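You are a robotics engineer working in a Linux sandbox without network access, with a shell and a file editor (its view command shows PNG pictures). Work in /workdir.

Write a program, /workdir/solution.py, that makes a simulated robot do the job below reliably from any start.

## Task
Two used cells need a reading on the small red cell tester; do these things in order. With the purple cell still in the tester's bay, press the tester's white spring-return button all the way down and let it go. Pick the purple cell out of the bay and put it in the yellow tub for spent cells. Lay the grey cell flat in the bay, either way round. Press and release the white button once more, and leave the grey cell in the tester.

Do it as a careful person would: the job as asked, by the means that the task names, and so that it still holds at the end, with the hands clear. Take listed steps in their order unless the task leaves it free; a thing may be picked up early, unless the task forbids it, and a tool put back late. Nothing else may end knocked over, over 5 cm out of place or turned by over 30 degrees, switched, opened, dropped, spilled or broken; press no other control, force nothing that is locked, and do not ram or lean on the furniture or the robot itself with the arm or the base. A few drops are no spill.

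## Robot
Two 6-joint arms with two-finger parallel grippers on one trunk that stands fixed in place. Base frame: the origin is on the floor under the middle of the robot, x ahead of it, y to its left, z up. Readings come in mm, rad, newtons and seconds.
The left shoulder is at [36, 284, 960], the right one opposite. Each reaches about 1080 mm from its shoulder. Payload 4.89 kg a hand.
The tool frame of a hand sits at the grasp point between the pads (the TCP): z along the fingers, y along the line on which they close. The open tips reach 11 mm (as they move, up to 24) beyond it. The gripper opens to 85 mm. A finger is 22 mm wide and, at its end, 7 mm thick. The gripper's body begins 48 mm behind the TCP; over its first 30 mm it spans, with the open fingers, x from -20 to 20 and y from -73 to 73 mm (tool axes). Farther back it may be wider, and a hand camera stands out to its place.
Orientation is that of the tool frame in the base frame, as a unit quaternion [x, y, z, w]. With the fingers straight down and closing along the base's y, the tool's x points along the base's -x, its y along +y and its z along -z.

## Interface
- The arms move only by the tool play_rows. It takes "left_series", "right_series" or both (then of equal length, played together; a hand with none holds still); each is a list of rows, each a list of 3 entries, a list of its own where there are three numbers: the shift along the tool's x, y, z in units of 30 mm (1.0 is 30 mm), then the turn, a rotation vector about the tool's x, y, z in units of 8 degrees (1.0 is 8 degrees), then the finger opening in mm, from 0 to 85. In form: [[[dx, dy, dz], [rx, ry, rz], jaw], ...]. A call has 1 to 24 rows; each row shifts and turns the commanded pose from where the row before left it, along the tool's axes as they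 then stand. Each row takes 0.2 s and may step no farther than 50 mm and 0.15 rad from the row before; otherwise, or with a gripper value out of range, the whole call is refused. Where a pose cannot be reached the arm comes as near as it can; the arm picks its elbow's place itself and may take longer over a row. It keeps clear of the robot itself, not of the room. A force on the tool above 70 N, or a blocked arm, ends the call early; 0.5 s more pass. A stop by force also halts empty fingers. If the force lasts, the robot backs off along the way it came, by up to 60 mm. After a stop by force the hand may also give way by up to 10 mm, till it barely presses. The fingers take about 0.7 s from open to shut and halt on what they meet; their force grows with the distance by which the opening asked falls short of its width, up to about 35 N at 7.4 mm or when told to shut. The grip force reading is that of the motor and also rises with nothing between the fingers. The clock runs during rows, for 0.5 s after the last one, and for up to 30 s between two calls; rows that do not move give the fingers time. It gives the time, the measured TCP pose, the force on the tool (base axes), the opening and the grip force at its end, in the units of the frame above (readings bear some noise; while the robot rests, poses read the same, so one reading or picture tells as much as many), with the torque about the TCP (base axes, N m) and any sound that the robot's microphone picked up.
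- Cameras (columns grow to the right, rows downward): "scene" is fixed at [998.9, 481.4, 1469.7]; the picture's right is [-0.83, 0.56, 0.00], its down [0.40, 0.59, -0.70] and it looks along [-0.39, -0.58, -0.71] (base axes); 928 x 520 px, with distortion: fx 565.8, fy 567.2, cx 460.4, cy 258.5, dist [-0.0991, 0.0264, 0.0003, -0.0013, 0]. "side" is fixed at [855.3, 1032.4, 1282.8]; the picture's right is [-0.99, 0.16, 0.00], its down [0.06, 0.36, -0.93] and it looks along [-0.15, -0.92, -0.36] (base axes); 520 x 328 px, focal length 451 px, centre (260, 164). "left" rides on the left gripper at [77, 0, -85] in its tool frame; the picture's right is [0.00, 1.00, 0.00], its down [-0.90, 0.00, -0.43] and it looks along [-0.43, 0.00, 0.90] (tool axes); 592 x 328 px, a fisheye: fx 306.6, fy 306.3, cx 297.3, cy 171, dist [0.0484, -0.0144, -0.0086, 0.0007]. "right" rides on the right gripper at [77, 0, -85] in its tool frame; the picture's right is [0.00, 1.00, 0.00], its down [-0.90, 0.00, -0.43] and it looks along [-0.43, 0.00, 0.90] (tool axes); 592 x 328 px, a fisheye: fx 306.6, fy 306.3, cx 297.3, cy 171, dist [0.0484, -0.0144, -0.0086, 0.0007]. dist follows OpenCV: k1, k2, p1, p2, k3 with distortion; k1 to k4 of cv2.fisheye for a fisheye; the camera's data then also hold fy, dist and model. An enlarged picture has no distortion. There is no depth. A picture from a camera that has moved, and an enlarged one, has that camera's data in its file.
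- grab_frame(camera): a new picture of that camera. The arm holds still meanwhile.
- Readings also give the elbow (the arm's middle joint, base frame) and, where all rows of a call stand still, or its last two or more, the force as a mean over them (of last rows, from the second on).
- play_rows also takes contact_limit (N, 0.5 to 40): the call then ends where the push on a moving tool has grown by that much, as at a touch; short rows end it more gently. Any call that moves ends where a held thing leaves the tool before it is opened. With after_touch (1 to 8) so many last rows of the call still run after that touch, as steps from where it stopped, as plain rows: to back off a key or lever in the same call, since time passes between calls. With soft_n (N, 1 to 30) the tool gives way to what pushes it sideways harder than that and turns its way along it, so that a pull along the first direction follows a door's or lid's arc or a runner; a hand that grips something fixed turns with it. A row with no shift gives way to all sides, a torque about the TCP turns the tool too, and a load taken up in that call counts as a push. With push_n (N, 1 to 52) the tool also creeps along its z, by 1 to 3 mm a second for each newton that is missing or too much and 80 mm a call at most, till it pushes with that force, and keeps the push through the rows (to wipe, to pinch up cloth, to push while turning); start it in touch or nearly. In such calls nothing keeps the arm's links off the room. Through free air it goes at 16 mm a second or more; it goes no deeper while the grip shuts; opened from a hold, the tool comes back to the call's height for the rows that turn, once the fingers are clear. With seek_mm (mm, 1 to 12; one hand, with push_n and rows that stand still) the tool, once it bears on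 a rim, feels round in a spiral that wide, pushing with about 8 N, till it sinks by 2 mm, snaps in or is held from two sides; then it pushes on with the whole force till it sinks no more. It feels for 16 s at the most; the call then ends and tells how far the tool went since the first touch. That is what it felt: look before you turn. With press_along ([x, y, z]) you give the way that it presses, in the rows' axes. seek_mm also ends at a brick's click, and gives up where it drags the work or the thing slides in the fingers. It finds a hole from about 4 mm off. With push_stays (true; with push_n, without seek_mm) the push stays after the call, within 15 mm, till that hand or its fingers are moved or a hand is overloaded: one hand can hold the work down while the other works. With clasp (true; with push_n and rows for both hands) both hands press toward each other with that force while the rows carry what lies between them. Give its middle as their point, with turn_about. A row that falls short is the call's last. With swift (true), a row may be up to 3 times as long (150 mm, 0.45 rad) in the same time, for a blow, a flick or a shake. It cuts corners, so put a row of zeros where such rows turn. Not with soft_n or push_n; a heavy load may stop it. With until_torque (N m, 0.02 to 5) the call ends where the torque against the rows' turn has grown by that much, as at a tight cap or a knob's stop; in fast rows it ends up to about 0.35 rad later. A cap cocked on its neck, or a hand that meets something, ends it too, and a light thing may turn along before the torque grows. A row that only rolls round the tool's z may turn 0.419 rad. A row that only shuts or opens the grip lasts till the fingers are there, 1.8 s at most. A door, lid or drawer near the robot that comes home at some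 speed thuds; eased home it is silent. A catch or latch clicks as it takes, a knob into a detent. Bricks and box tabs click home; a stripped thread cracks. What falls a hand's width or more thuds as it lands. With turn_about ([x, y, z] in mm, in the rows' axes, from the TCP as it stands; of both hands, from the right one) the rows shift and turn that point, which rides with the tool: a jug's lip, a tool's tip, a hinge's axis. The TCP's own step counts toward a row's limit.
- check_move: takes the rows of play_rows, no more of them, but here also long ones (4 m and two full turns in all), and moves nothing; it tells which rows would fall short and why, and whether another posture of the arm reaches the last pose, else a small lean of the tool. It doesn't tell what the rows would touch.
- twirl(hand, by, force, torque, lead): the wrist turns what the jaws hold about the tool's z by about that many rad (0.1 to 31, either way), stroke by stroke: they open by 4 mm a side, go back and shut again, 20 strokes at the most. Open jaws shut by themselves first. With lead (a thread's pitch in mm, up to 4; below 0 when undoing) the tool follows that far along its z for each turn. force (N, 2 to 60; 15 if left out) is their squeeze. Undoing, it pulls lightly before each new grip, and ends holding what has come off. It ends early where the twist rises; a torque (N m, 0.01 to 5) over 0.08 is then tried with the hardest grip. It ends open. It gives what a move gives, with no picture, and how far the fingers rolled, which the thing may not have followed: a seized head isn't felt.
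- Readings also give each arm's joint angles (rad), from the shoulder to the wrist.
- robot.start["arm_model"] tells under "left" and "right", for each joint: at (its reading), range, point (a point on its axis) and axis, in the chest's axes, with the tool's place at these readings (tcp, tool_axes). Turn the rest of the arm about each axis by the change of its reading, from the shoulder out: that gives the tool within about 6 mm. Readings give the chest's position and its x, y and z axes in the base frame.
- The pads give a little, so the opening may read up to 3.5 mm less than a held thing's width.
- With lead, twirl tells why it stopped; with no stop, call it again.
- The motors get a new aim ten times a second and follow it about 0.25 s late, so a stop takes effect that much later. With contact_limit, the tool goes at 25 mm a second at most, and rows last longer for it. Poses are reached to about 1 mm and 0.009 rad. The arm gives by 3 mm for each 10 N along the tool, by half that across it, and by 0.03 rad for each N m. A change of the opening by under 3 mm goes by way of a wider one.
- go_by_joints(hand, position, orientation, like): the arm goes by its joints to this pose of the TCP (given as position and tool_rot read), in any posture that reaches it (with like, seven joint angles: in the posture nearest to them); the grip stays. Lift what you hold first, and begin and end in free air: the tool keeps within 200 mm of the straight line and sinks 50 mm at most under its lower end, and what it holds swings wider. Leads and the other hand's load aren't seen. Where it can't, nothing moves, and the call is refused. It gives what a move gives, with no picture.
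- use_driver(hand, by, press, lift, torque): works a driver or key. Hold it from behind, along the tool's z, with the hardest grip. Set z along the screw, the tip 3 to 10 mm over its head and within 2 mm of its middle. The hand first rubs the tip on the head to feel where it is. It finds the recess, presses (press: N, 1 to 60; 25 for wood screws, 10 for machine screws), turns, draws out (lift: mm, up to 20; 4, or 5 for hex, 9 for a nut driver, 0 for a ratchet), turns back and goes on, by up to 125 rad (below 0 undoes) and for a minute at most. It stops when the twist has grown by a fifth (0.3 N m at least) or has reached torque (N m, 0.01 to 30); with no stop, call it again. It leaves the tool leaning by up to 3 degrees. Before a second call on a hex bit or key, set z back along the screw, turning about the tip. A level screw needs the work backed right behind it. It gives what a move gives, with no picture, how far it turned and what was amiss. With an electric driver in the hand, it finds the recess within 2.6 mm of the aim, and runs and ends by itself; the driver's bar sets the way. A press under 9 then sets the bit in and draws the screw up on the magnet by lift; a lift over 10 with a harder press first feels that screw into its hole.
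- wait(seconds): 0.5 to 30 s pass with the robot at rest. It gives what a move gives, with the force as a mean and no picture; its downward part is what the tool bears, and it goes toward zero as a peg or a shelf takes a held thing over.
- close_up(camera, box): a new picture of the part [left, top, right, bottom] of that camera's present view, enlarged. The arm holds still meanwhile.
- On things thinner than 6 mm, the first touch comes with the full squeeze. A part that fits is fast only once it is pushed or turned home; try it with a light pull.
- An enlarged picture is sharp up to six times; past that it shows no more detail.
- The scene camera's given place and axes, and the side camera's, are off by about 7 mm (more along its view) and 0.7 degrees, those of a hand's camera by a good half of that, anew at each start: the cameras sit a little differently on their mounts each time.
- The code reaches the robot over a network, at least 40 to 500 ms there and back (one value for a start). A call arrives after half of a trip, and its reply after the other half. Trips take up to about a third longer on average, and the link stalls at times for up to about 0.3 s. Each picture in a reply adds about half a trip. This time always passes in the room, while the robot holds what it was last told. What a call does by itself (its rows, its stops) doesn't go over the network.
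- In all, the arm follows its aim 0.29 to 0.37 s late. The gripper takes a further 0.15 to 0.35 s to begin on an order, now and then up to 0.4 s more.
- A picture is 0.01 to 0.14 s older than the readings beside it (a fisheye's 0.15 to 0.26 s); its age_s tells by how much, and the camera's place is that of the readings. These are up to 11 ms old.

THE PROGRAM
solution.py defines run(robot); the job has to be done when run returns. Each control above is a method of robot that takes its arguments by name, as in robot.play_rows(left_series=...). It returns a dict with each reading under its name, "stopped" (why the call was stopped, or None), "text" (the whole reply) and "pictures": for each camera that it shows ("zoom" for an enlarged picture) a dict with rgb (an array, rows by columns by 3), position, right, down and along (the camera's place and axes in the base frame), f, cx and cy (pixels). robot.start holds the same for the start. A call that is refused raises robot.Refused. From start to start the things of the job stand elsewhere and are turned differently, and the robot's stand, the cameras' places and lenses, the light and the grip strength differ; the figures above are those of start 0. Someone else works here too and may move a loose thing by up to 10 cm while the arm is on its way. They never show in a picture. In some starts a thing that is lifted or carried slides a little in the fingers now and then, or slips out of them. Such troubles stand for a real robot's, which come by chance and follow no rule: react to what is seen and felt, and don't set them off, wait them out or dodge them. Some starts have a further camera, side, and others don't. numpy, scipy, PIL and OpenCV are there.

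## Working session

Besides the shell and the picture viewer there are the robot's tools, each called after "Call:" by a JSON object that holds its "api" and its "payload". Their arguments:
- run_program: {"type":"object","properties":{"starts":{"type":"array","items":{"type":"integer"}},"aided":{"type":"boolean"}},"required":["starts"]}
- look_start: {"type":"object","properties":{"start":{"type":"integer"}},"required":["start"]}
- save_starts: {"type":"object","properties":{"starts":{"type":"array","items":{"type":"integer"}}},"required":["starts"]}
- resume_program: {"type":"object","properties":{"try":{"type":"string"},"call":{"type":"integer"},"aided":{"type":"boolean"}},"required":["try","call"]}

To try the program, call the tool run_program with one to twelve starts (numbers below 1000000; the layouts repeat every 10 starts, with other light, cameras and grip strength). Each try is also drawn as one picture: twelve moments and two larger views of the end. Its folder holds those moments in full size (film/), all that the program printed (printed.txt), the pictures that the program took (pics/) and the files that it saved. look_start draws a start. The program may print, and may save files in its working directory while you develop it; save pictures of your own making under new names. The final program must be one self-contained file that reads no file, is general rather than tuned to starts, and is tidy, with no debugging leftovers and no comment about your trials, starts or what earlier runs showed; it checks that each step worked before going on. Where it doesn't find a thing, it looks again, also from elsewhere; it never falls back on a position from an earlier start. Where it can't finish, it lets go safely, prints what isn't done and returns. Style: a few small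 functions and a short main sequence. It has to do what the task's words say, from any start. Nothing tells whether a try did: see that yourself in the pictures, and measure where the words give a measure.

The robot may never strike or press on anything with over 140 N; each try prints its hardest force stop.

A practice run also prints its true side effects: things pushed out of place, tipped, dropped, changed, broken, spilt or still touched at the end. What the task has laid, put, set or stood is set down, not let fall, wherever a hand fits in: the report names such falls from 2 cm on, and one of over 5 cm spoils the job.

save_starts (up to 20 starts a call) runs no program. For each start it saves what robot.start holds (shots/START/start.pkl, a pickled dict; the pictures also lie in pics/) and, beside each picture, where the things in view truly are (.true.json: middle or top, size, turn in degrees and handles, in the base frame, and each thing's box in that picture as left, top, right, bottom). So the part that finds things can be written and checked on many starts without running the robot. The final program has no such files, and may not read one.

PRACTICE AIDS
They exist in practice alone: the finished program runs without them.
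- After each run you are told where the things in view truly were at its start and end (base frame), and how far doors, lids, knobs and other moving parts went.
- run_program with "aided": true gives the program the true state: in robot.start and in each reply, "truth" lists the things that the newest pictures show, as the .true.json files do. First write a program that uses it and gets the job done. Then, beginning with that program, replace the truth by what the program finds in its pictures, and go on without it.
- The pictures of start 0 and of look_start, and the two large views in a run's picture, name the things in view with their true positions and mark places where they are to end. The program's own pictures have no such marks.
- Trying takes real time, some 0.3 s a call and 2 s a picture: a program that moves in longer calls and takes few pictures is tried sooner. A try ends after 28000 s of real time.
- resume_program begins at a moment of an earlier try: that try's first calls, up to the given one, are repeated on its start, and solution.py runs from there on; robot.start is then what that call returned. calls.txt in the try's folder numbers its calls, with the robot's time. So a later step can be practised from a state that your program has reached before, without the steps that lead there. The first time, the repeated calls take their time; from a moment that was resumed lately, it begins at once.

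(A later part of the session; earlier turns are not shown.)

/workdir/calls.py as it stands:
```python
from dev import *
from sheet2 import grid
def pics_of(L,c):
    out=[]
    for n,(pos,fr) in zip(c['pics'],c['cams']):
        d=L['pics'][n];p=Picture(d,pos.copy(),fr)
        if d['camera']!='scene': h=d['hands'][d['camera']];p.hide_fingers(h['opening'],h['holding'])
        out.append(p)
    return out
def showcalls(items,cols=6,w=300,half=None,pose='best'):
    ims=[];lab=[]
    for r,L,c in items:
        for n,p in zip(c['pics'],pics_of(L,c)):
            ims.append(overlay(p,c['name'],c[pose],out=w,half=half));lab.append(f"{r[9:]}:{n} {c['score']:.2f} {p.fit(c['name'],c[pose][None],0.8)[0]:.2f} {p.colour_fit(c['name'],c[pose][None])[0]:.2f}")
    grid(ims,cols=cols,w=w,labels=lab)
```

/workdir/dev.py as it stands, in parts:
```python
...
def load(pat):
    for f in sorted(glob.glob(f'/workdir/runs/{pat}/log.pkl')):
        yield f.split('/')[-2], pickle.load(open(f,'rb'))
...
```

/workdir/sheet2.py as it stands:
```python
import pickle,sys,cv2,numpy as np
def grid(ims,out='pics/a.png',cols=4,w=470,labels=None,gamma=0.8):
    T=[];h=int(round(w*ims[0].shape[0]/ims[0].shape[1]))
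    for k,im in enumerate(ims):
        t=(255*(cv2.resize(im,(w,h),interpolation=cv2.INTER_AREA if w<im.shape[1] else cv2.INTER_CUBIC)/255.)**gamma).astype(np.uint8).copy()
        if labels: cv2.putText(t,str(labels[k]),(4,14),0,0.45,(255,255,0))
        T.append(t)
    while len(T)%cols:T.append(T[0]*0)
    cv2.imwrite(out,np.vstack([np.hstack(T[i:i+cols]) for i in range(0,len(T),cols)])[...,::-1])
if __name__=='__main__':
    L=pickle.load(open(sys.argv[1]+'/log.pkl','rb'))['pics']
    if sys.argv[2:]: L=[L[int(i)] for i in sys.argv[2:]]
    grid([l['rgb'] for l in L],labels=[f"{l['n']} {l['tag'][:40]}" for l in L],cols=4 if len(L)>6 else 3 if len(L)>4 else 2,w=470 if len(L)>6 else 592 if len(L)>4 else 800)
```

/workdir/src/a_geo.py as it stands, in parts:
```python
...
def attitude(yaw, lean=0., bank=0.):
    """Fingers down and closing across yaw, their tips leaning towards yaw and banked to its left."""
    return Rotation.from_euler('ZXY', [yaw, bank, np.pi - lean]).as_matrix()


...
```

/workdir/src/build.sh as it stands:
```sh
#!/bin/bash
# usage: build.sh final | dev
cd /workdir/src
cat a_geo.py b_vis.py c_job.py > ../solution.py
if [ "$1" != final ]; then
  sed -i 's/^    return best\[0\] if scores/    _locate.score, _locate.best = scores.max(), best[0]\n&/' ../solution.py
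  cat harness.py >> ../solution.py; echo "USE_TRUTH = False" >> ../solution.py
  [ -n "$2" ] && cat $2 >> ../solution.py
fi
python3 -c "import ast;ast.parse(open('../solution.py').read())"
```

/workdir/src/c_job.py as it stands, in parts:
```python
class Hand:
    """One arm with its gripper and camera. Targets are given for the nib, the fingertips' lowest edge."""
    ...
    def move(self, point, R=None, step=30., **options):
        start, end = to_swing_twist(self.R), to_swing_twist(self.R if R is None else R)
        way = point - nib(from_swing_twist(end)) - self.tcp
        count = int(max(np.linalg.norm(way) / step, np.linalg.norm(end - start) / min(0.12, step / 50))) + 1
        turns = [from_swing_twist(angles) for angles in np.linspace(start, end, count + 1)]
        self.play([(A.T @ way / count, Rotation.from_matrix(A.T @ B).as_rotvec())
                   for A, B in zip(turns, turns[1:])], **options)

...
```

Call:
{"api": "run_program", "payload": {"starts": [41,42,44,45,46,47,48,49], "aided": true}}

```text
start 41: the program ran to its end; ended at 466 s after 166 calls; force stops 0; side effects: none; picture: runs/016_start41/film.png
truly, at the start (base frame, mm): cell tester test button middle [863.0, -67.0, 773.0], slid to -0.0 (shut 0.0, open 2.0); used purple alkaline cell middle [912.0, -50.0, 776.0], turned -90.0 degrees; spent cell tub top [922.0, 250.0, 752.0], turned -95.0 degrees; used grey alkaline cell middle [926.0, -378.0, 757.0], turned -30.0 degrees; cell tester bay top [912.0, -50.0, 762.0], turned -90.0 degrees
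truly, at the end (base frame, mm): cell tester test button middle [856.0, -68.0, 773.0], slid to -0.0 (shut 0.0, open 2.0); used purple alkaline cell middle [928.0, 247.0, 768.0], turned -4.0 degrees; spent cell tub top [922.0, 250.0, 752.0], turned -95.0 degrees; used grey alkaline cell middle [906.0, -52.0, 769.0], turned 0.0 degrees; cell tester bay top [905.0, -51.0, 762.0], turned -90.0 degrees; cell tester middle [893.0, -51.0, 763.0], turned -90.0 degrees
truly, parts that move: cell tester test button slides from 0 (shut) to 2 (open) mm: -0 at the start, -0 to 2.3 on the way, -0 at the end; speed knob turns from 0 (shut) to 270 (open) degrees: 0 at the start, 0 to 0 on the way, 0 at the end; fan rig shaft turns from 0 (shut) to 360 (open) degrees: 0 at the start, 0 to 0 on the way, 0 at the end; fan rig switch slides from 0 (shut) to 8 (open) mm: 0 at the start, 0 to 0 on the way, 0 at the end; dimmer knob turns from 0 (shut) to 270 (open) degrees: 0 at the start, 0 to 0 on the way, 0 at the end; contact leaf slides from 0 (shut) to 3 (open) mm: -0 at the start, -0 to 1.9 on the way, 0.9 at the end; remote right key slides from 0 (shut) to 0 (open) mm: -0 at the start, -0 to -0 on the way, -0 at the end; remote up key slides from 0 (shut) to 0 (open) mm: -0 at the start, -0 to -0 on the way, -0 at the end
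Setback: the grey cell is no longer where it was
Setback: the tester is no longer where it was
Done.

start 42: the program ran to its end; ended at 338 s after 120 calls; force stops 0; side effects: none; picture: runs/016_start42/film.png
truly, at the start (base frame, mm): cell tester test button middle [863.0, -67.0, 773.0], slid to -0.0 (shut 0.0, open 2.0); used purple alkaline cell middle [912.0, -50.0, 776.0], turned -90.0 degrees; spent cell tub top [779.0, -67.0, 752.0], turned -167.0 degrees; used grey alkaline cell middle [917.0, -236.0, 757.0], turned 111.0 degrees; cell tester bay top [912.0, -50.0, 762.0], turned -90.0 degrees
truly, at the end (base frame, mm): cell tester test button middle [862.0, -67.0, 773.0], slid to -0.0 (shut 0.0, open 2.0); used purple alkaline cell middle [785.0, -93.0, 759.0], turned -169.0 degrees; spent cell tub top [779.0, -67.0, 752.0], turned -167.0 degrees; used grey alkaline cell middle [911.0, -50.0, 769.0], turned -180.0 degrees; cell tester bay top [911.0, -50.0, 762.0], turned -90.0 degrees
truly, parts that move: cell tester test button slides from 0 (shut) to 2 (open) mm: -0 at the start, -0 to 2.3 on the way, -0 at the end; contact leaf slides from 0 (shut) to 3 (open) mm: -0 at the start, -0 to 2 on the way, 0.9 at the end; speed knob turns from 0 (shut) to 270 (open) degrees: 0 at the start, 0 to 0 on the way, 0 at the end; fan rig switch slides from 0 (shut) to 8 (open) mm: 0 at the start, 0 to 0 on the way, 0 at the end; fan rig shaft turns from 0 (shut) to 360 (open) degrees: 0 at the start, 0 to 0 on the way, 0 at the end; parts scale tare button slides from 0 (shut) to 2 (open) mm: -0 at the start, -0 to -0 on the way, -0 at the end
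Done.

start 44: the program ran to its end; ended at 876 s after 302 calls; force stops 0; side effects: none; picture: runs/016_start44/film.png
truly, at the start (base frame, mm): cell tester test button middle [913.0, -17.0, 773.0], slid to -0.0 (shut 0.0, open 2.0); used purple alkaline cell middle [962.0, 0.0, 776.0], turned -90.0 degrees; spent cell tub top [904.0, 363.0, 752.0], turned 129.0 degrees; used grey alkaline cell middle [1009.0, -180.0, 757.0], turned 28.0 degrees; cell tester bay top [962.0, 0.0, 762.0], turned -90.0 degrees; spent cell tub middle [904.0, 363.0, 775.0], turned 129.0 degrees; spent alkaline cell middle [911.0, 368.0, 759.0], turned 129.0 degrees; spent alkaline cell middle [924.0, 379.0, 759.0], turned 129.0 degrees
truly, at the end (base frame, mm): used purple alkaline cell middle [922.0, 305.0, 757.0], turned 2.0 degrees; spent cell tub top [919.0, 372.0, 752.0], turned 127.0 degrees; used grey alkaline cell middle [1009.0, -180.0, 757.0], turned 28.0 degrees; cell tester bay top [962.0, 0.0, 762.0], turned -90.0 degrees; spent cell tub middle [919.0, 372.0, 775.0], turned 127.0 degrees; spent alkaline cell middle [925.0, 375.0, 759.0], turned 128.0 degrees; spent alkaline cell middle [938.0, 385.0, 759.0], turned 128.0 degrees
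truly, parts that move: cell tester test button slides from 0 (shut) to 2 (open) mm: -0 at the start, -0 to 2.2 on the way, -0 at the end; speed knob turns from 0 (shut) to 270 (open) degrees: 0 at the start, 0 to 0 on the way, 0 at the end; fan rig switch slides from 0 (shut) to 8 (open) mm: 0 at the start, 0 to 0 on the way, 0 at the end; dimmer knob turns from 0 (shut) to 270 (open) degrees: 0 at the start, 0 to 0 on the way, 0 at the end; test button slides from 0 (shut) to 2 (open) mm: -0 at the start, -0 to -0 on the way, -0 at the end; trainer switch slides from 0 (shut) to 8 (open) mm: 0 at the start, 0 to 0 on the way, 0 at the end; contact leaf slides from 0 (shut) to 3 (open) mm: -0 at the start, -0 to -0 on the way, -0 at the end; fan rig shaft turns from 0 (shut) to 360 (open) degrees: 0 at the start, 0 to 0 on the way, 0 at the end
Setback: the cell slipped out of the fingers
Setback: the fingers did not get round the purple cell
Setback: the purple cell is nowhere to be seen
Setback: the purple cell is nowhere to be seen
Setback: the purple cell is nowhere to be seen
Setback: the purple cell is nowhere to be seen
Setback: the purple cell is nowhere to be seen
Setback: the fingers did not get round the purple cell
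Setback: the fingers did not get round the purple cell
Setback: the fingers did not get round the purple cell
Setback: the fingers did not get round the purple cell
Setback: the fingers did not get round the purple cell
Not done: put the purple cell in the tub; lay the grey cell in the bay; press the button with the grey cell in the bay

start 45: the program ran to its end; ended at 347 s after 125 calls; force stops 0; side effects: none; picture: runs/016_start45/film.png
truly, at the start (base frame, mm): cell tester test button middle [913.0, -17.0, 773.0], slid to -0.0 (shut 0.0, open 2.0); used purple alkaline cell middle [962.0, 0.0, 776.0], turned -90.0 degrees; spent cell tub top [797.0, 115.0, 752.0], turned -113.0 degrees; used grey alkaline cell middle [996.0, -306.0, 757.0], turned -29.0 degrees; cell tester bay top [962.0, 0.0, 762.0], turned -90.0 degrees; spent alkaline cell middle [774.0, 125.0, 759.0], turned -113.0 degrees; spent cell tub middle [797.0, 115.0, 775.0], turned -113.0 degrees; spent alkaline cell middle [789.0, 118.0, 759.0], turned -113.0 degrees
truly, at the end (base frame, mm): cell tester test button middle [913.0, -17.0, 773.0], slid to -0.0 (shut 0.0, open 2.0); used purple alkaline cell middle [804.0, 109.0, 767.0], turned -22.0 degrees; spent cell tub top [797.0, 115.0, 752.0], turned -113.0 degrees; used grey alkaline cell middle [962.0, 0.0, 769.0], turned 0.0 degrees; cell tester bay top [962.0, 0.0, 762.0], turned -90.0 degrees; spent alkaline cell middle [774.0, 125.0, 759.0], turned -113.0 degrees; spent cell tub middle [797.0, 115.0, 775.0], turned -113.0 degrees; spent alkaline cell middle [789.0, 118.0, 759.0], turned -113.0 degrees
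truly, parts that move: cell tester test button slides from 0 (shut) to 2 (open) mm: -0 at the start, -0 to 2.4 on the way, -0 at the end; speed knob turns from 0 (shut) to 270 (open) degrees: 0 at the start, 0 to 0 on the way, 0 at the end; fan rig shaft turns from 0 (shut) to 360 (open) degrees: 0 at the start, 0 to 0 on the way, 0 at the end; fan rig switch slides from 0 (shut) to 8 (open) mm: 0 at the start, 0 to 0 on the way, 0 at the end; contact leaf slides from 0 (shut) to 3 (open) mm: -0 at the start, -0 to 1.7 on the way, 0.9 at the end; top pedestal drawer slides from 0 (shut) to 455 (open) mm: 0 at the start, 0 to 0 on the way, 0 at the end; parts scale tare button slides from 0 (shut) to 2 (open) mm: -0 at the start, -0 to -0 on the way, -0 at the end; dimmer knob turns from 0 (shut) to 270 (open) degrees: 0 at the start, 0 to 0 on the way, 0 at the end
Done.

start 46: the program ran to its end; ended at 347 s after 119 calls; force stops 0; side effects: none; picture: runs/016_start46/film.png
truly, at the start (base frame, mm): cell tester test button middle [863.0, 33.0, 773.0], slid to -0.0 (shut 0.0, open 2.0); used purple alkaline cell middle [912.0, 50.0, 776.0], turned -90.0 degrees; spent cell tub top [818.0, 426.0, 752.0], turned 34.0 degrees; used grey alkaline cell middle [769.0, -37.0, 757.0], turned 21.0 degrees; cell tester bay top [912.0, 50.0, 762.0], turned -90.0 degrees; spent cell tub middle [818.0, 426.0, 775.0], turned 34.0 degrees; spent alkaline cell middle [823.0, 418.0, 759.0], turned 34.0 degrees; spent alkaline cell middle [832.0, 405.0, 759.0], turned 34.0 degrees
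truly, at the end (base frame, mm): cell tester test button middle [862.0, 33.0, 773.0], slid to -0.0 (shut 0.0, open 2.0); used purple alkaline cell middle [806.0, 447.0, 759.0], turned 34.0 degrees; spent cell tub top [818.0, 426.0, 752.0], turned 34.0 degrees; used grey alkaline cell middle [912.0, 50.0, 769.0], turned 0.0 degrees; cell tester bay top [911.0, 50.0, 762.0], turned -90.0 degrees; spent cell tub middle [818.0, 426.0, 775.0], turned 34.0 degrees; spent alkaline cell middle [824.0, 417.0, 759.0], turned 34.0 degrees; spent alkaline cell middle [832.0, 405.0, 759.0], turned 34.0 degrees
truly, parts that move: cell tester test button slides from 0 (shut) to 2 (open) mm: -0 at the start, -0 to 2.3 on the way, -0 at the end; speed knob turns from 0 (shut) to 270 (open) degrees: 0 at the start, 0 to 0 on the way, 0 at the end; fan rig shaft turns from 0 (shut) to 360 (open) degrees: 0 at the start, 0 to 0 on the way, 0 at the end; fan rig switch slides from 0 (shut) to 8 (open) mm: 0 at the start, 0 to 0 on the way, 0 at the end; dimmer knob turns from 0 (shut) to 270 (open) degrees: 0 at the start, 0 to 0 on the way, 0 at the end; test button slides from 0 (shut) to 2 (open) mm: -0 at the start, -0 to -0 on the way, -0 at the end; contact leaf slides from 0 (shut) to 3 (open) mm: -0 at the start, -0 to 2 on the way, 0.9 at the end; top pedestal drawer slides from 0 (shut) to 455 (open) mm: 0 at the start, 0 to 0 on the way, 0 at the end
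Done.

start 47: the program ran to its end; ended at 348 s after 121 calls; force stops 0; side effects: none; picture: runs/016_start47/film.png
truly, at the start (base frame, mm): cell tester test button middle [913.0, 33.0, 773.0], slid to -0.0 (shut 0.0, open 2.0); used purple alkaline cell middle [962.0, 50.0, 776.0], turned -90.0 degrees; spent cell tub top [918.0, 274.0, 752.0], turned -161.0 degrees; used grey alkaline cell middle [835.0, -155.0, 757.0], turned -74.0 degrees; cell tester bay top [962.0, 50.0, 762.0], turned -90.0 degrees; spent alkaline cell middle [910.0, 298.0, 759.0], turned -161.0 degrees; spent cell tub middle [918.0, 274.0, 775.0], turned -161.0 degrees; spent alkaline cell middle [915.0, 282.0, 759.0], turned -161.0 degrees
truly, at the end (base frame, mm): cell tester test button middle [911.0, 33.0, 773.0], slid to -0.0 (shut 0.0, open 2.0); used purple alkaline cell middle [924.0, 267.0, 759.0], turned 18.0 degrees; spent cell tub top [918.0, 274.0, 752.0], turned -161.0 degrees; used grey alkaline cell middle [960.0, 49.0, 769.0], turned 0.0 degrees; cell tester bay top [960.0, 50.0, 762.0], turned -90.0 degrees; spent alkaline cell middle [910.0, 298.0, 759.0], turned -161.0 degrees; spent cell tub middle [918.0, 274.0, 775.0], turned -161.0 degrees; spent alkaline cell middle [914.0, 285.0, 759.0], turned -161.0 degrees
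truly, parts that move: cell tester test button slides from 0 (shut) to 2 (open) mm: -0 at the start, -0 to 2.3 on the way, -0 at the end; contact leaf slides from 0 (shut) to 3 (open) mm: -0 at the start, -0 to 2 on the way, 0.9 at the end; speed knob turns from 0 (shut) to 270 (open) degrees: 0 at the start, 0 to 0 on the way, 0 at the end; fan rig shaft turns from 0 (shut) to 360 (open) degrees: 0 at the start, 0 to 0 on the way, 0 at the end; fan rig switch slides from 0 (shut) to 8 (open) mm: 0 at the start, 0 to 0 on the way, 0 at the end; parts scale tare button slides from 0 (shut) to 2 (open) mm: -0 at the start, -0 to -0 on the way, -0 at the end; top pedestal drawer slides from 0 (shut) to 455 (open) mm: 0 at the start, 0 to 0 on the way, 0 at the end
Done.

start 48: the program ran to its end; ended at 511 s after 185 calls; force stops 0; side effects: none; picture: runs/016_start48/film.png
truly, at the start (base frame, mm): cell tester test button middle [913.0, -17.0, 773.0], slid to -0.0 (shut 0.0, open 2.0); used purple alkaline cell middle [962.0, 0.0, 776.0], turned -90.0 degrees; spent cell tub top [993.0, 367.0, 753.0], turned -61.0 degrees; used grey alkaline cell middle [832.0, -253.0, 757.0], turned 138.0 degrees; cell tester bay top [962.0, 0.0, 762.0], turned -90.0 degrees
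truly, at the end (base frame, mm): cell tester test button middle [911.0, -16.0, 773.0], slid to -0.0 (shut 0.0, open 2.0); used purple alkaline cell middle [997.0, 373.0, 769.0], turned 27.0 degrees; spent cell tub top [993.0, 367.0, 753.0], turned -61.0 degrees; used grey alkaline cell middle [961.0, 1.0, 769.0], turned 180.0 degrees; cell tester bay top [960.0, 0.0, 762.0], turned -91.0 degrees
truly, parts that move: cell tester test button slides from 0 (shut) to 2 (open) mm: -0 at the start, -0 to 2.5 on the way, -0 at the end; speed knob turns from 0 (shut) to 270 (open) degrees: 0 at the start, 0 to 0 on the way, 0 at the end; fan rig shaft turns from 0 (shut) to 360 (open) degrees: 0 at the start, 0 to 0 on the way, 0 at the end; fan rig switch slides from 0 (shut) to 8 (open) mm: 0 at the start, 0 to 0 on the way, 0 at the end; dimmer knob turns from 0 (shut) to 270 (open) degrees: 0 at the start, 0 to 0 on the way, 0 at the end; test button slides from 0 (shut) to 2 (open) mm: -0 at the start, -0 to -0 on the way, -0 at the end; trainer switch slides from 0 (shut) to 8 (open) mm: 0 at the start, 0 to 0 on the way, 0 at the end; contact leaf slides from 0 (shut) to 3 (open) mm: -0 at the start, -0 to 1.9 on the way, 0.9 at the end
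Setback: the button did not click down to its stop
Setback: the button did not click down to its stop
Setback: the grey cell is no longer where it was
Done.

start 49: the program ran to its end; ended at 444 s after 147 calls; force stops 0; side effects: none; picture: runs/016_start49/film.png
truly, at the start (base frame, mm): cell tester test button middle [863.0, -17.0, 773.0], slid to -0.0 (shut 0.0, open 2.0); used purple alkaline cell middle [912.0, 0.0, 776.0], turned -90.0 degrees; spent cell tub top [903.0, 230.0, 752.0], turned -3.0 degrees; used grey alkaline cell middle [982.0, -323.0, 757.0], turned -19.0 degrees; cell tester bay top [912.0, 0.0, 762.0], turned -90.0 degrees
truly, at the end (base frame, mm): cell tester test button middle [862.0, -17.0, 773.0], slid to -0.0 (shut 0.0, open 2.0); used purple alkaline cell middle [907.0, 247.0, 759.0], turned -3.0 degrees; spent cell tub top [903.0, 230.0, 752.0], turned -3.0 degrees; used grey alkaline cell middle [911.0, 0.0, 769.0], turned 0.0 degrees; cell tester bay top [911.0, 0.0, 762.0], turned -90.0 degrees
truly, parts that move: cell tester test button slides from 0 (shut) to 2 (open) mm: -0 at the start, -0 to 2.3 on the way, -0 at the end; speed knob turns from 0 (shut) to 270 (open) degrees: 0 at the start, 0 to 0 on the way, 0 at the end; fan rig shaft turns from 0 (shut) to 360 (open) degrees: 0 at the start, 0 to 0 on the way, 0 at the end; fan rig switch slides from 0 (shut) to 8 (open) mm: 0 at the start, 0 to 0 on the way, 0 at the end; contact leaf slides from 0 (shut) to 3 (open) mm: -0 at the start, -0 to 2 on the way, 0.9 at the end; remote right key slides from 0 (shut) to 0 (open) mm: -0 at the start, -0 to -0 on the way, -0 at the end; parts scale tare button slides from 0 (shut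) to 2 (open) mm: -0 at the start, -0 to -0 on the way, -0 at the end; dimmer knob turns from 0 (shut) to 270 (open) degrees: 0 at the start, 0 to 0 on the way, 0 at the end
Setback: the cell slipped out of the fingers
Done.
```

```bash
cd /workdir; cat > tr.sh <<'E'
#!/bin/bash
# compact trace: tr.sh run [from-pattern] [lines]
grep -v "^ *[0-9.]* [lr] *\(find\|calib\|overv\)" runs/$1/trace.txt | grep -v "plum\|calibrate<" | sed 's/<bin_purple//; s/<load_grey//; s/<take_reading//; s/  */ /g; s/locate //; s/ cell//' | awk -v p="$2" 'f||$0~p{f=1;print}' | cut -c1-170 | head -${3:-60}
E
chmod +x tr.sh; ./tr.sh 016_start44 "grip<pick" 62; echo ......; ./tr.sh 016_start48 "offset_in_bay" 34
```

```text
 141.6 l grip<pick [962.8 2.7 768. ] F [ 0.2 -0.1 0.6] w 14.1 
 144.3 l over<rise<pick [962.9 2.5 819.6] F [-0.4 0. -0.2] w 14.1 
 144.3 l over<hover<put_in_tub [905. 340.4 821.1] F [-1.1 0. -0.6] w 0.1 stopped in row 22 (left hand): the held thing left the tool; the commanded pose is now the measur
Setback: the slipped out of the fingers
 truth: purple [922.0 305.0 757.0 2 68] pic 18
 tub [18] find<purple_is_in_tub [904.8 365.0 750.0 -52 0] truth [904.0 363.0 750.0 129 0] 0.84
 tub [18, 19, 20] find<purple_is_in_tub [901.9 362.8 750.0 -52 0] truth [904.0 363.0 750.0 129 0] 0.82
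 purple [21] find<pick None truth [922.0 305.0 757.0 2 68] 0.05
 purple [22] sightings<find<pick [938.4 296.2 757.3 21 17] truth [922.0 305.0 757.0 2 68] 0.58
 purple [23] find<pick [924.4 304.0 757.0 12 17] truth [922.0 305.0 757.0 2 68] 0.64
 purple [23, 24, 25] find<pick [921.4 304.6 757.5 3 -0] truth [922.0 305.0 757.0 2 68] 0.67
 198.6 l over<hover<pick [918.6 305.4 820. ] F [0.1 0.1 0. ] w 24.3 
 200.9 l hover<pick [918.1 304.6 792.1] F [-1.3 -0.3 9.8] w 24.3 
 purple [26] confirm<pick [923.1 304.7 756.1 3 -0] truth [922.0 305.0 757.0 2 68] 0.53
 203.6 l pick [922. 303.3 790.9] F [-2.6 -6.6 46.1] w 24.3 
 204.8 l feel<pick [924.4 303.8 791.5] F [-1.9 -1.7 4.5] w 24.3 stopped in row 3 ( 
Setback: the fingers did not get round the purple
 206.9 l over<rise [924.6 302.7 817.8] F [-0. 0.1 0.2] w 24.3 
 truth: tub [909.0 363.0 750.0 129 0] pic 27
 tub [27] find<purple_is_in_tub [909.3 365.4 750.0 -51 0] truth [909.0 363.0 750.0 129 0] 0.89
 tub [27, 28, 29] find<purple_is_in_tub [906.7 363.1 750.0 -52 0] truth [909.0 363.0 750.0 129 0] 0.82
 purple [30] find<pick None truth [922.0 305.0 757.0 2 68] 0.24
 purple [31] sightings<find<pick None truth [922.0 305.0 757.0 2 68] 0.32
 purple [32] sightings<find<pick [917.4 303.5 762.9 2 1] truth [922.0 305.0 757.0 2 68] 0.68
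 purple [33] find<pick None truth [922.0 305.0 757.0 2 68] 0.16
 purple [34] sightings<find<pick [923.3 308.5 757.0 -0 3] truth [922.0 305.0 757.0 2 68] 0.77
 purple [35] find<pick None truth [922.0 305.0 757.0 2 68] 0.24
 purple [36] sightings<find<pick None truth [922.0 305.0 757.0 2 68] 0.06
 purple [37] sightings<find<pick [918.3 301.0 767.9 -1 13] truth [922.0 305.0 757.0 2 68] 0.81
 purple [38] find<pick None truth [922.0 305.0 757.0 2 68] 0.23
Setback: the purple is nowhere to be seen
 tub [39] find<purple_is_in_tub [909.4 365.6 750.0 38 0] truth [909.0 363.0 750.0 129 0] 0.85
 tub [39, 40, 41] find<purple_is_in_tub [906.7 363.3 750.0 39 0] truth [909.0 363.0 750.0 129 0] 0.83
 purple [42] find<pick None truth [922.0 305.0 757.0 2 68] 0.23
 purple [43] sightings<find<pick None truth [922.0 305.0 757.0 2 68] 0.32
 purple [44] sightings<find<pick [921.0 304.5 757.5 3 4] truth [922.0 305.0 757.0 2 68] 0.71
 purple [45] find<pick None truth [922.0 305.0 757.0 2 68] 0.23
 purple [46] sightings<find<pick [923.3 306.9 757.0 -2 3] truth [922.0 305.0 757.0 2 68] 0.77
 purple [47] find<pick None truth [922.0 305.0 757.0 2 68] 0.17
 purple [48] sightings<find<pick None truth [922.0 305.0 757.0 2 68] 0.06
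 purple [49] sightings<find<pick [917.2 298.9 774.1 -3 15] truth [922.0 305.0 757.0 2 68] 0.82
 purple [50] find<pick None truth [922.0 305.0 757.0 2 68] 0.23
Setback: the purple is nowhere to be seen
 tub [51] find<purple_is_in_tub [909.4 365.6 750.0 38 0] truth [909.0 363.0 750.0 129 0] 0.84
 tub [51, 52, 53] find<purple_is_in_tub [906.8 363.1 750.0 39 0] truth [909.0 363.0 750.0 129 0] 0.82
 purple [54] find<pick None truth [922.0 305.0 757.0 2 68] 0.23
 purple [55] sightings<find<pick None truth [922.0 305.0 757.0 2 68] 0.33
 purple [56] sightings<find<pick [920.5 305.0 757.3 2 2] truth [922.0 305.0 757.0 2 68] 0.73
 purple [57] find<pick None truth [922.0 305.0 757.0 2 68] 0.23
 purple [58] sightings<find<pick [923.5 306.6 757.1 -3 5] truth [922.0 305.0 757.0 2 68] 0.78
 purple [59] find<pick None truth [922.0 305.0 757.0 2 68] 0.24
 purple [60] sightings<find<pick None truth [922.0 305.0 757.0 2 68] 0.06
 purple [61] sightings<find<pick [917.9 299.5 772.8 -3 16] truth [922.0 305.0 757.0 2 68] 0.82
 purple [62] find<pick None truth [922.0 305.0 757.0 2 68] 0.23
Setback: the purple is nowhere to be seen
 tub [63] find<purple_is_in_tub [909.2 365.5 750.0 -51 0] truth [909.0 363.0 750.0 129 0] 0.87
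 tub [63, 64, 65] find<purple_is_in_tub [906.7 363.1 750.0 -51 0] truth [909.0 363.0 750.0 129 0] 0.82
 purple [66] find<pick None truth [922.0 305.0 757.0 2 68] 0.25
 purple [67] sightings<find<pick None truth [922.0 305.0 757.0 2 68] 0.33
 purple [68] sightings<find<pick [921.5 305.1 757.0 2 3] truth [922.0 305.0 757.0 2 68] 0.70
 purple [69] find<pick None truth [922.0 305.0 757.0 2 68] 0.22
 purple [70] sightings<find<pick [923.3 307.2 757.0 -3 5] truth [922.0 305.0 757.0 2 68] 0.75
......
 tester [4] find<offset_in_bay [960.5 1.2 754.4 0 0] truth [962.0 0.0 750.0 0 0] 0.75
 tester [4, 5, 6] find<offset_in_bay [960.7 0.7 754.4 0 0] truth [962.0 0.0 750.0 0 0] 0.75
 purple [4, 5, 6] offset_in_bay [960.3 1.0 780.7 -89 -1] truth [962.0 0.0 776.0 -90 0] 0.82
 53.3 l over<hover<poke [911.3 -17.3 824.2] F [-0.2 0.1 0.1] w 0.0 
 54.9 l hover<poke [910.9 -16.2 817. ] F [-0.2 -0.3 0. ] w 0.0 
 tester [7] confirm<poke [961.5 -0.4 753.6 -0 0] truth [962.0 0.0 750.0 0 0] 0.83
 57.4 l poke [913.3 -17. 790.7] F [ 0.1 -0.1 0.2] w 0.0 
 62.2 l feel<poke [911.9 -15.9 773.9] F [1.5 0.9 4.5] w 0.0 click
Setback: the button did not click down to its stop
 64.7 l over<rise [911.1 -16.1 820.4] F [0. 0.1 0.2] w 0.0 
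 tester [8] find<take_hand [965.4 2.5 754.4 -1 0] truth [962.0 0.0 750.0 0 0] 0.66
 tester [11] find<offset_in_bay [961.2 0.8 752.5 0 0] truth [962.0 0.0 750.0 0 0] 0.76
 tester [11, 12, 13] find<offset_in_bay [961.3 0.4 752.5 0 0] truth [962.0 0.0 750.0 0 0] 0.76
 purple [11, 12, 13] offset_in_bay [961.1 0.7 778.4 -90 -1] truth [962.0 0.0 776.0 -90 0] 0.84
 107.8 l over<hover<poke [912.1 -18.2 821.8] F [ 0. -0.2 -0. ] w 0.0 
 109.3 l hover<poke [912.5 -17. 814.6] F [ 0.4 -0. 0.1] w 0.0 
 tester [14] confirm<poke [962.2 -0.5 751.7 -0 0] truth [962.0 0.0 750.0 0 0] 0.82
 111.9 l poke [912.2 -16.2 788. ] F [0.1 0.2 0. ] w 0.0 
 116.5 l feel<poke [911.8 -15.8 773.8] F [-0.3 -0.1 4.4] w 0.0 click
Setback: the button did not click down to its stop
 118.8 l over<rise [910.7 -16.1 818.1] F [ 0. 0.1 -0.2] w 0.0 
 tester [15] find<take_hand [964.9 1.9 752.5 -1 0] truth [962.0 0.0 750.0 0 0] 0.72
 tester [18] find<offset_in_bay [963.0 -0.7 747.8 0 0] truth [962.0 0.0 750.0 0 0] 0.76
 tester [18, 19, 20] find<offset_in_bay [963.0 -0.7 747.8 -0 0] truth [962.0 0.0 750.0 0 0] 0.76
 purple [18, 19, 20] offset_in_bay [962.6 0.1 774.1 -90 -1] truth [962.0 0.0 776.0 -90 0] 0.85
 161.1 l over<hover<poke [913.4 -17.1 817.8] F [ 0.2 -0. 0.2] w 0.0 
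 162.7 l hover<poke [914. -17.9 810.8] F [ 0.2 -0.2 0.2] w 0.0 
 tester [21] confirm<poke [963.9 -0.9 746.8 -0 0] truth [962.0 0.0 750.0 0 0] 0.82
 165.4 l poke [914.9 -17.9 783.1] F [-0.1 0. -0.1] w 0.0 
 168.5 l feel<poke [913.7 -18.2 774.3] F [-0.2 -0.1 1.9] w 0.0 stopped in row 13 click
 170.9 l over<rise [913.6 -18.2 820.2] F [-0. 0.2 -0.1] w 0.0 
 tester [22] find<take_hand [964.8 0.7 750.0 0 0] truth [962.0 0.0 750.0 0 0] 0.75
 tub [25] find<purple_is_in_tub [992.8 367.5 750.0 29 0] truth [993.0 367.0 751.0 -61 0] 0.93
 tub [25, 26, 27] find<purple_is_in_tub [990.4 367.0 750.0 29 0] truth [993.0 367.0 751.0 -61 0] 0.88
```

```bash
cd /workdir; cat > exp_profile.py <<'E'
def run(robot):
    h = Hand(robot, 'left'); out = []
    side = robot.start['pictures']['side']; P = np.array(side['position']); F = np.array([side['right'], side['down'], side['along']]).T
    for yaw, jaw in ((np.pi / 2 - 0.15, 0.), (np.pi / 2 - 0.15, 24.), (-0.15, 24.)):
        h.jaw = jaw
        h.move(np.array([780., 500., 1170.]), attitude(yaw))
        c = (h.tcp + [0, 0, 45] - P) @ F; u, v = side['cx'] + side['f'] * c[0] / c[2], side['cy'] + side['f'] * c[1] / c[2]
        d = robot.close_up(camera='side', box=[int(u - 100), max(0, int(v - 75)), int(u + 100), int(v + 75)])['pictures']['zoom']
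        out.append((d, h.tcp, h.R, h.opening))
    pickle.dump(out, open('profile.pkl', 'wb'))
E
src/build.sh dev /workdir/exp_profile.py; export OMP_NUM_THREADS=1; python3 redo.py '015*,016*'
```

```text
grey c __init__1       n= 10 0.52 0.79 mean [13.3 22.5 20.1  4.4  1.7] max [ 56.9 234.7  26.   47.5  12.4]
grey c confirm1        n= 10 0.64 0.71 mean [ 0.1 -0.1 -0.5  0.1 -0.4] max [2.2 0.7 1.6 0.7 1.4]
grey c confirm1-absent        n=  2 score max 0.00
grey c find1           n= 12 0.60 0.68 mean [ 0.1 -0.6  6.9 -1.4  2.1] max [ 6.4  9.  11.8  6.1  9.4]
grey c find1-absent           n=  2 score max 0.23
grey c find3           n= 12 0.62 0.67 mean [-0.4 -0.1  0.7 -0.  -0.3] max [0.9 0.5 1.4 1.  1.4]
grey c offset_in_bay3  n= 19 0.70 0.78 mean [-0.3  0.1  0.8  0.  -0.4] max [0.8 0.7 1.5 0.9 2.7]
grey c offset_in_bay3-absent  n= 12 score max 0.01
grey c sightings1      n=  2 0.51 0.57 mean [ 18.5 117.2  25.5  24.6  -5.9] max [ 58.  233.8  26.1  49.1   6.3]
purple __init__1       n= 10 0.71 0.84 mean [ 8.3  1.4 -1.7  1.   3.7] max [16.9 18.9 18.4  8.9 17.2]
purple confirm1        n= 16 0.42 0.58 mean [ 0.5 -0.1 -0.4  0.4 -0.5] max [2.9 0.6 2.1 1.1 1.8]
purple find1           n= 39 0.05 0.24 mean [ 4.8 -3.7 -0.7 28.8  8.9] max [13.7 15.1 18.9 53.2 17.2]
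purple find3           n= 16 0.56 0.74 mean [-0.5 -0.2  0.3  0.2 -0.5] max [1.2 0.8 2.2 1.2 1.8]
purple offset_in_bay3  n= 12 0.55 0.80 mean [-0.5 -0.5  1.3  0.  -0.7] max [1.  1.7 4.7 0.6 1.4]
purple sightings1      n= 28 0.05 0.69 mean [ 15.6 -88.1   5.    8.1   7.1] max [ 67.7 478.3  17.4  29.   17.2]
tester __init__1       n= 10 0.71 0.73 mean [ 1.4 -4.8  0.  -0.   0. ] max [16.7 14.3  0.   1.2  0. ]
tester calibrate1      n= 78 0.68 0.74 mean [ 0.4 -0.  -0.2 -0.   0. ] max [5.  4.6 8.7 0.8 0. ]
tester confirm1        n= 30 0.70 0.79 mean [ 1.  -0.1 -0.3  0.   0. ] max [1.9 2.1 3.6 1.4 0. ]
tester confirm1-absent        n=  1 score max 0.23
tester confirm1H       n=  9 0.78 0.82 mean [ 2.   0.2 -0.7 -0.1  0. ] max [2.9 1.2 1.3 0.7 0. ]
tester find1           n= 69 0.54 0.71 mean [ 0.6 -0.1  0.4 -0.1  0. ] max [5.4 3.6 4.4 1.1 0. ]
tester find3           n= 43 0.68 0.75 mean [ 0.2 -0.1  0.4 -0.   0. ] max [1.3 0.7 4.4 0.8 0. ]
tub    __init__1       n= 10 0.74 0.93 mean [ 3.2 -4.8 -0.1 -0.2  0. ] max [18.6 20.2  1.   1.   0. ]
tub    confirm1H       n=  9 0.56 0.85 mean [ 0.2  0.  -1.5  0.   0. ] max [0.9 1.6 1.7 2.2 0. ]
tub    find1           n= 30 0.44 0.87 mean [-0.4  1.3 -0.1 -0.3  0. ] max [2.3 3.  1.  1.6 0. ]
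tub    find3           n= 30 0.44 0.82 mean [-2.   0.  -0.1 -0.1  0. ] max [2.9 2.4 1.  1.5 0. ]
```

Call:
{"api": "run_program", "payload": {"starts": [0], "aided": true}}

```text
start 0: the program ran to its end; ended at 11 s after 6 calls; force stops 0; side effects: none; picture: runs/017_start0/film.png
truly, at the start (base frame, mm): cell tester test button middle [863.0, -67.0, 773.0], slid to -0.0 (shut 0.0, open 2.0); used purple alkaline cell middle [912.0, -50.0, 776.0], turned -90.0 degrees; spent cell tub top [784.0, 186.0, 752.0], turned 108.0 degrees; used grey alkaline cell middle [832.0, -333.0, 757.0], turned 126.0 degrees; cell tester bay top [912.0, -50.0, 762.0], turned -90.0 degrees; spent cell tub middle [784.0, 186.0, 775.0], turned 108.0 degrees; spent alkaline cell middle [793.0, 189.0, 759.0], turned 108.0 degrees; spent alkaline cell middle [808.0, 194.0, 759.0], turned 108.0 degrees
truly, at the end (base frame, mm): cell tester test button middle [863.0, -67.0, 773.0], slid to -0.0 (shut 0.0, open 2.0); used purple alkaline cell middle [912.0, -50.0, 776.0], turned -90.0 degrees; spent cell tub top [784.0, 186.0, 752.0], turned 108.0 degrees; used grey alkaline cell middle [832.0, -333.0, 757.0], turned 126.0 degrees; cell tester bay top [912.0, -50.0, 762.0], turned -90.0 degrees
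truly, parts that move: cell tester test button slides from 0 (shut) to 2 (open) mm: -0 at the start, -0 to -0 on the way, -0 at the end
```

```bash
cd /workdir; python3 - <<'E'
from dev import *
from sheet2 import grid
O=pickle.load(open('runs/017_start0/profile.pkl','rb'));ims=[]
for k,(d,tcp,R,w) in enumerate(O):
    P=np.array(d['position']);F=np.array([d['right'],d['down'],d['along']]).T
    s=3.0;u,v=np.meshgrid(np.arange(-120*s,120*s)/s,np.arange(-150*s,40*s)/s)
    ax=R[:,1] if k<2 else R[:,0]
    W=tcp+u[...,None]*ax+v[...,None]*R[:,2];c=(W-P)@F
    im=cv2.remap(d['rgb'],np.float32(d['cx']+d['f']*c[...,0]/c[...,2]),np.float32(d['cy']+d['f']*c[...,1]/c[...,2]),cv2.INTER_CUBIC)
    im=(255*(im/255.)**0.6).astype(np.uint8)
    for a in range(-120,121,20):
        for b in range(-140,41,20): cv2.drawMarker(im,(int((a+120)*s),int((b+150)*s)),(255,0,0) if a and b else (0,255,0),cv2.MARKER_CROSS,5)
    ims.append(im)
grid(ims,cols=3,w=640,gamma=1)
E
```

```text
(no output)
```

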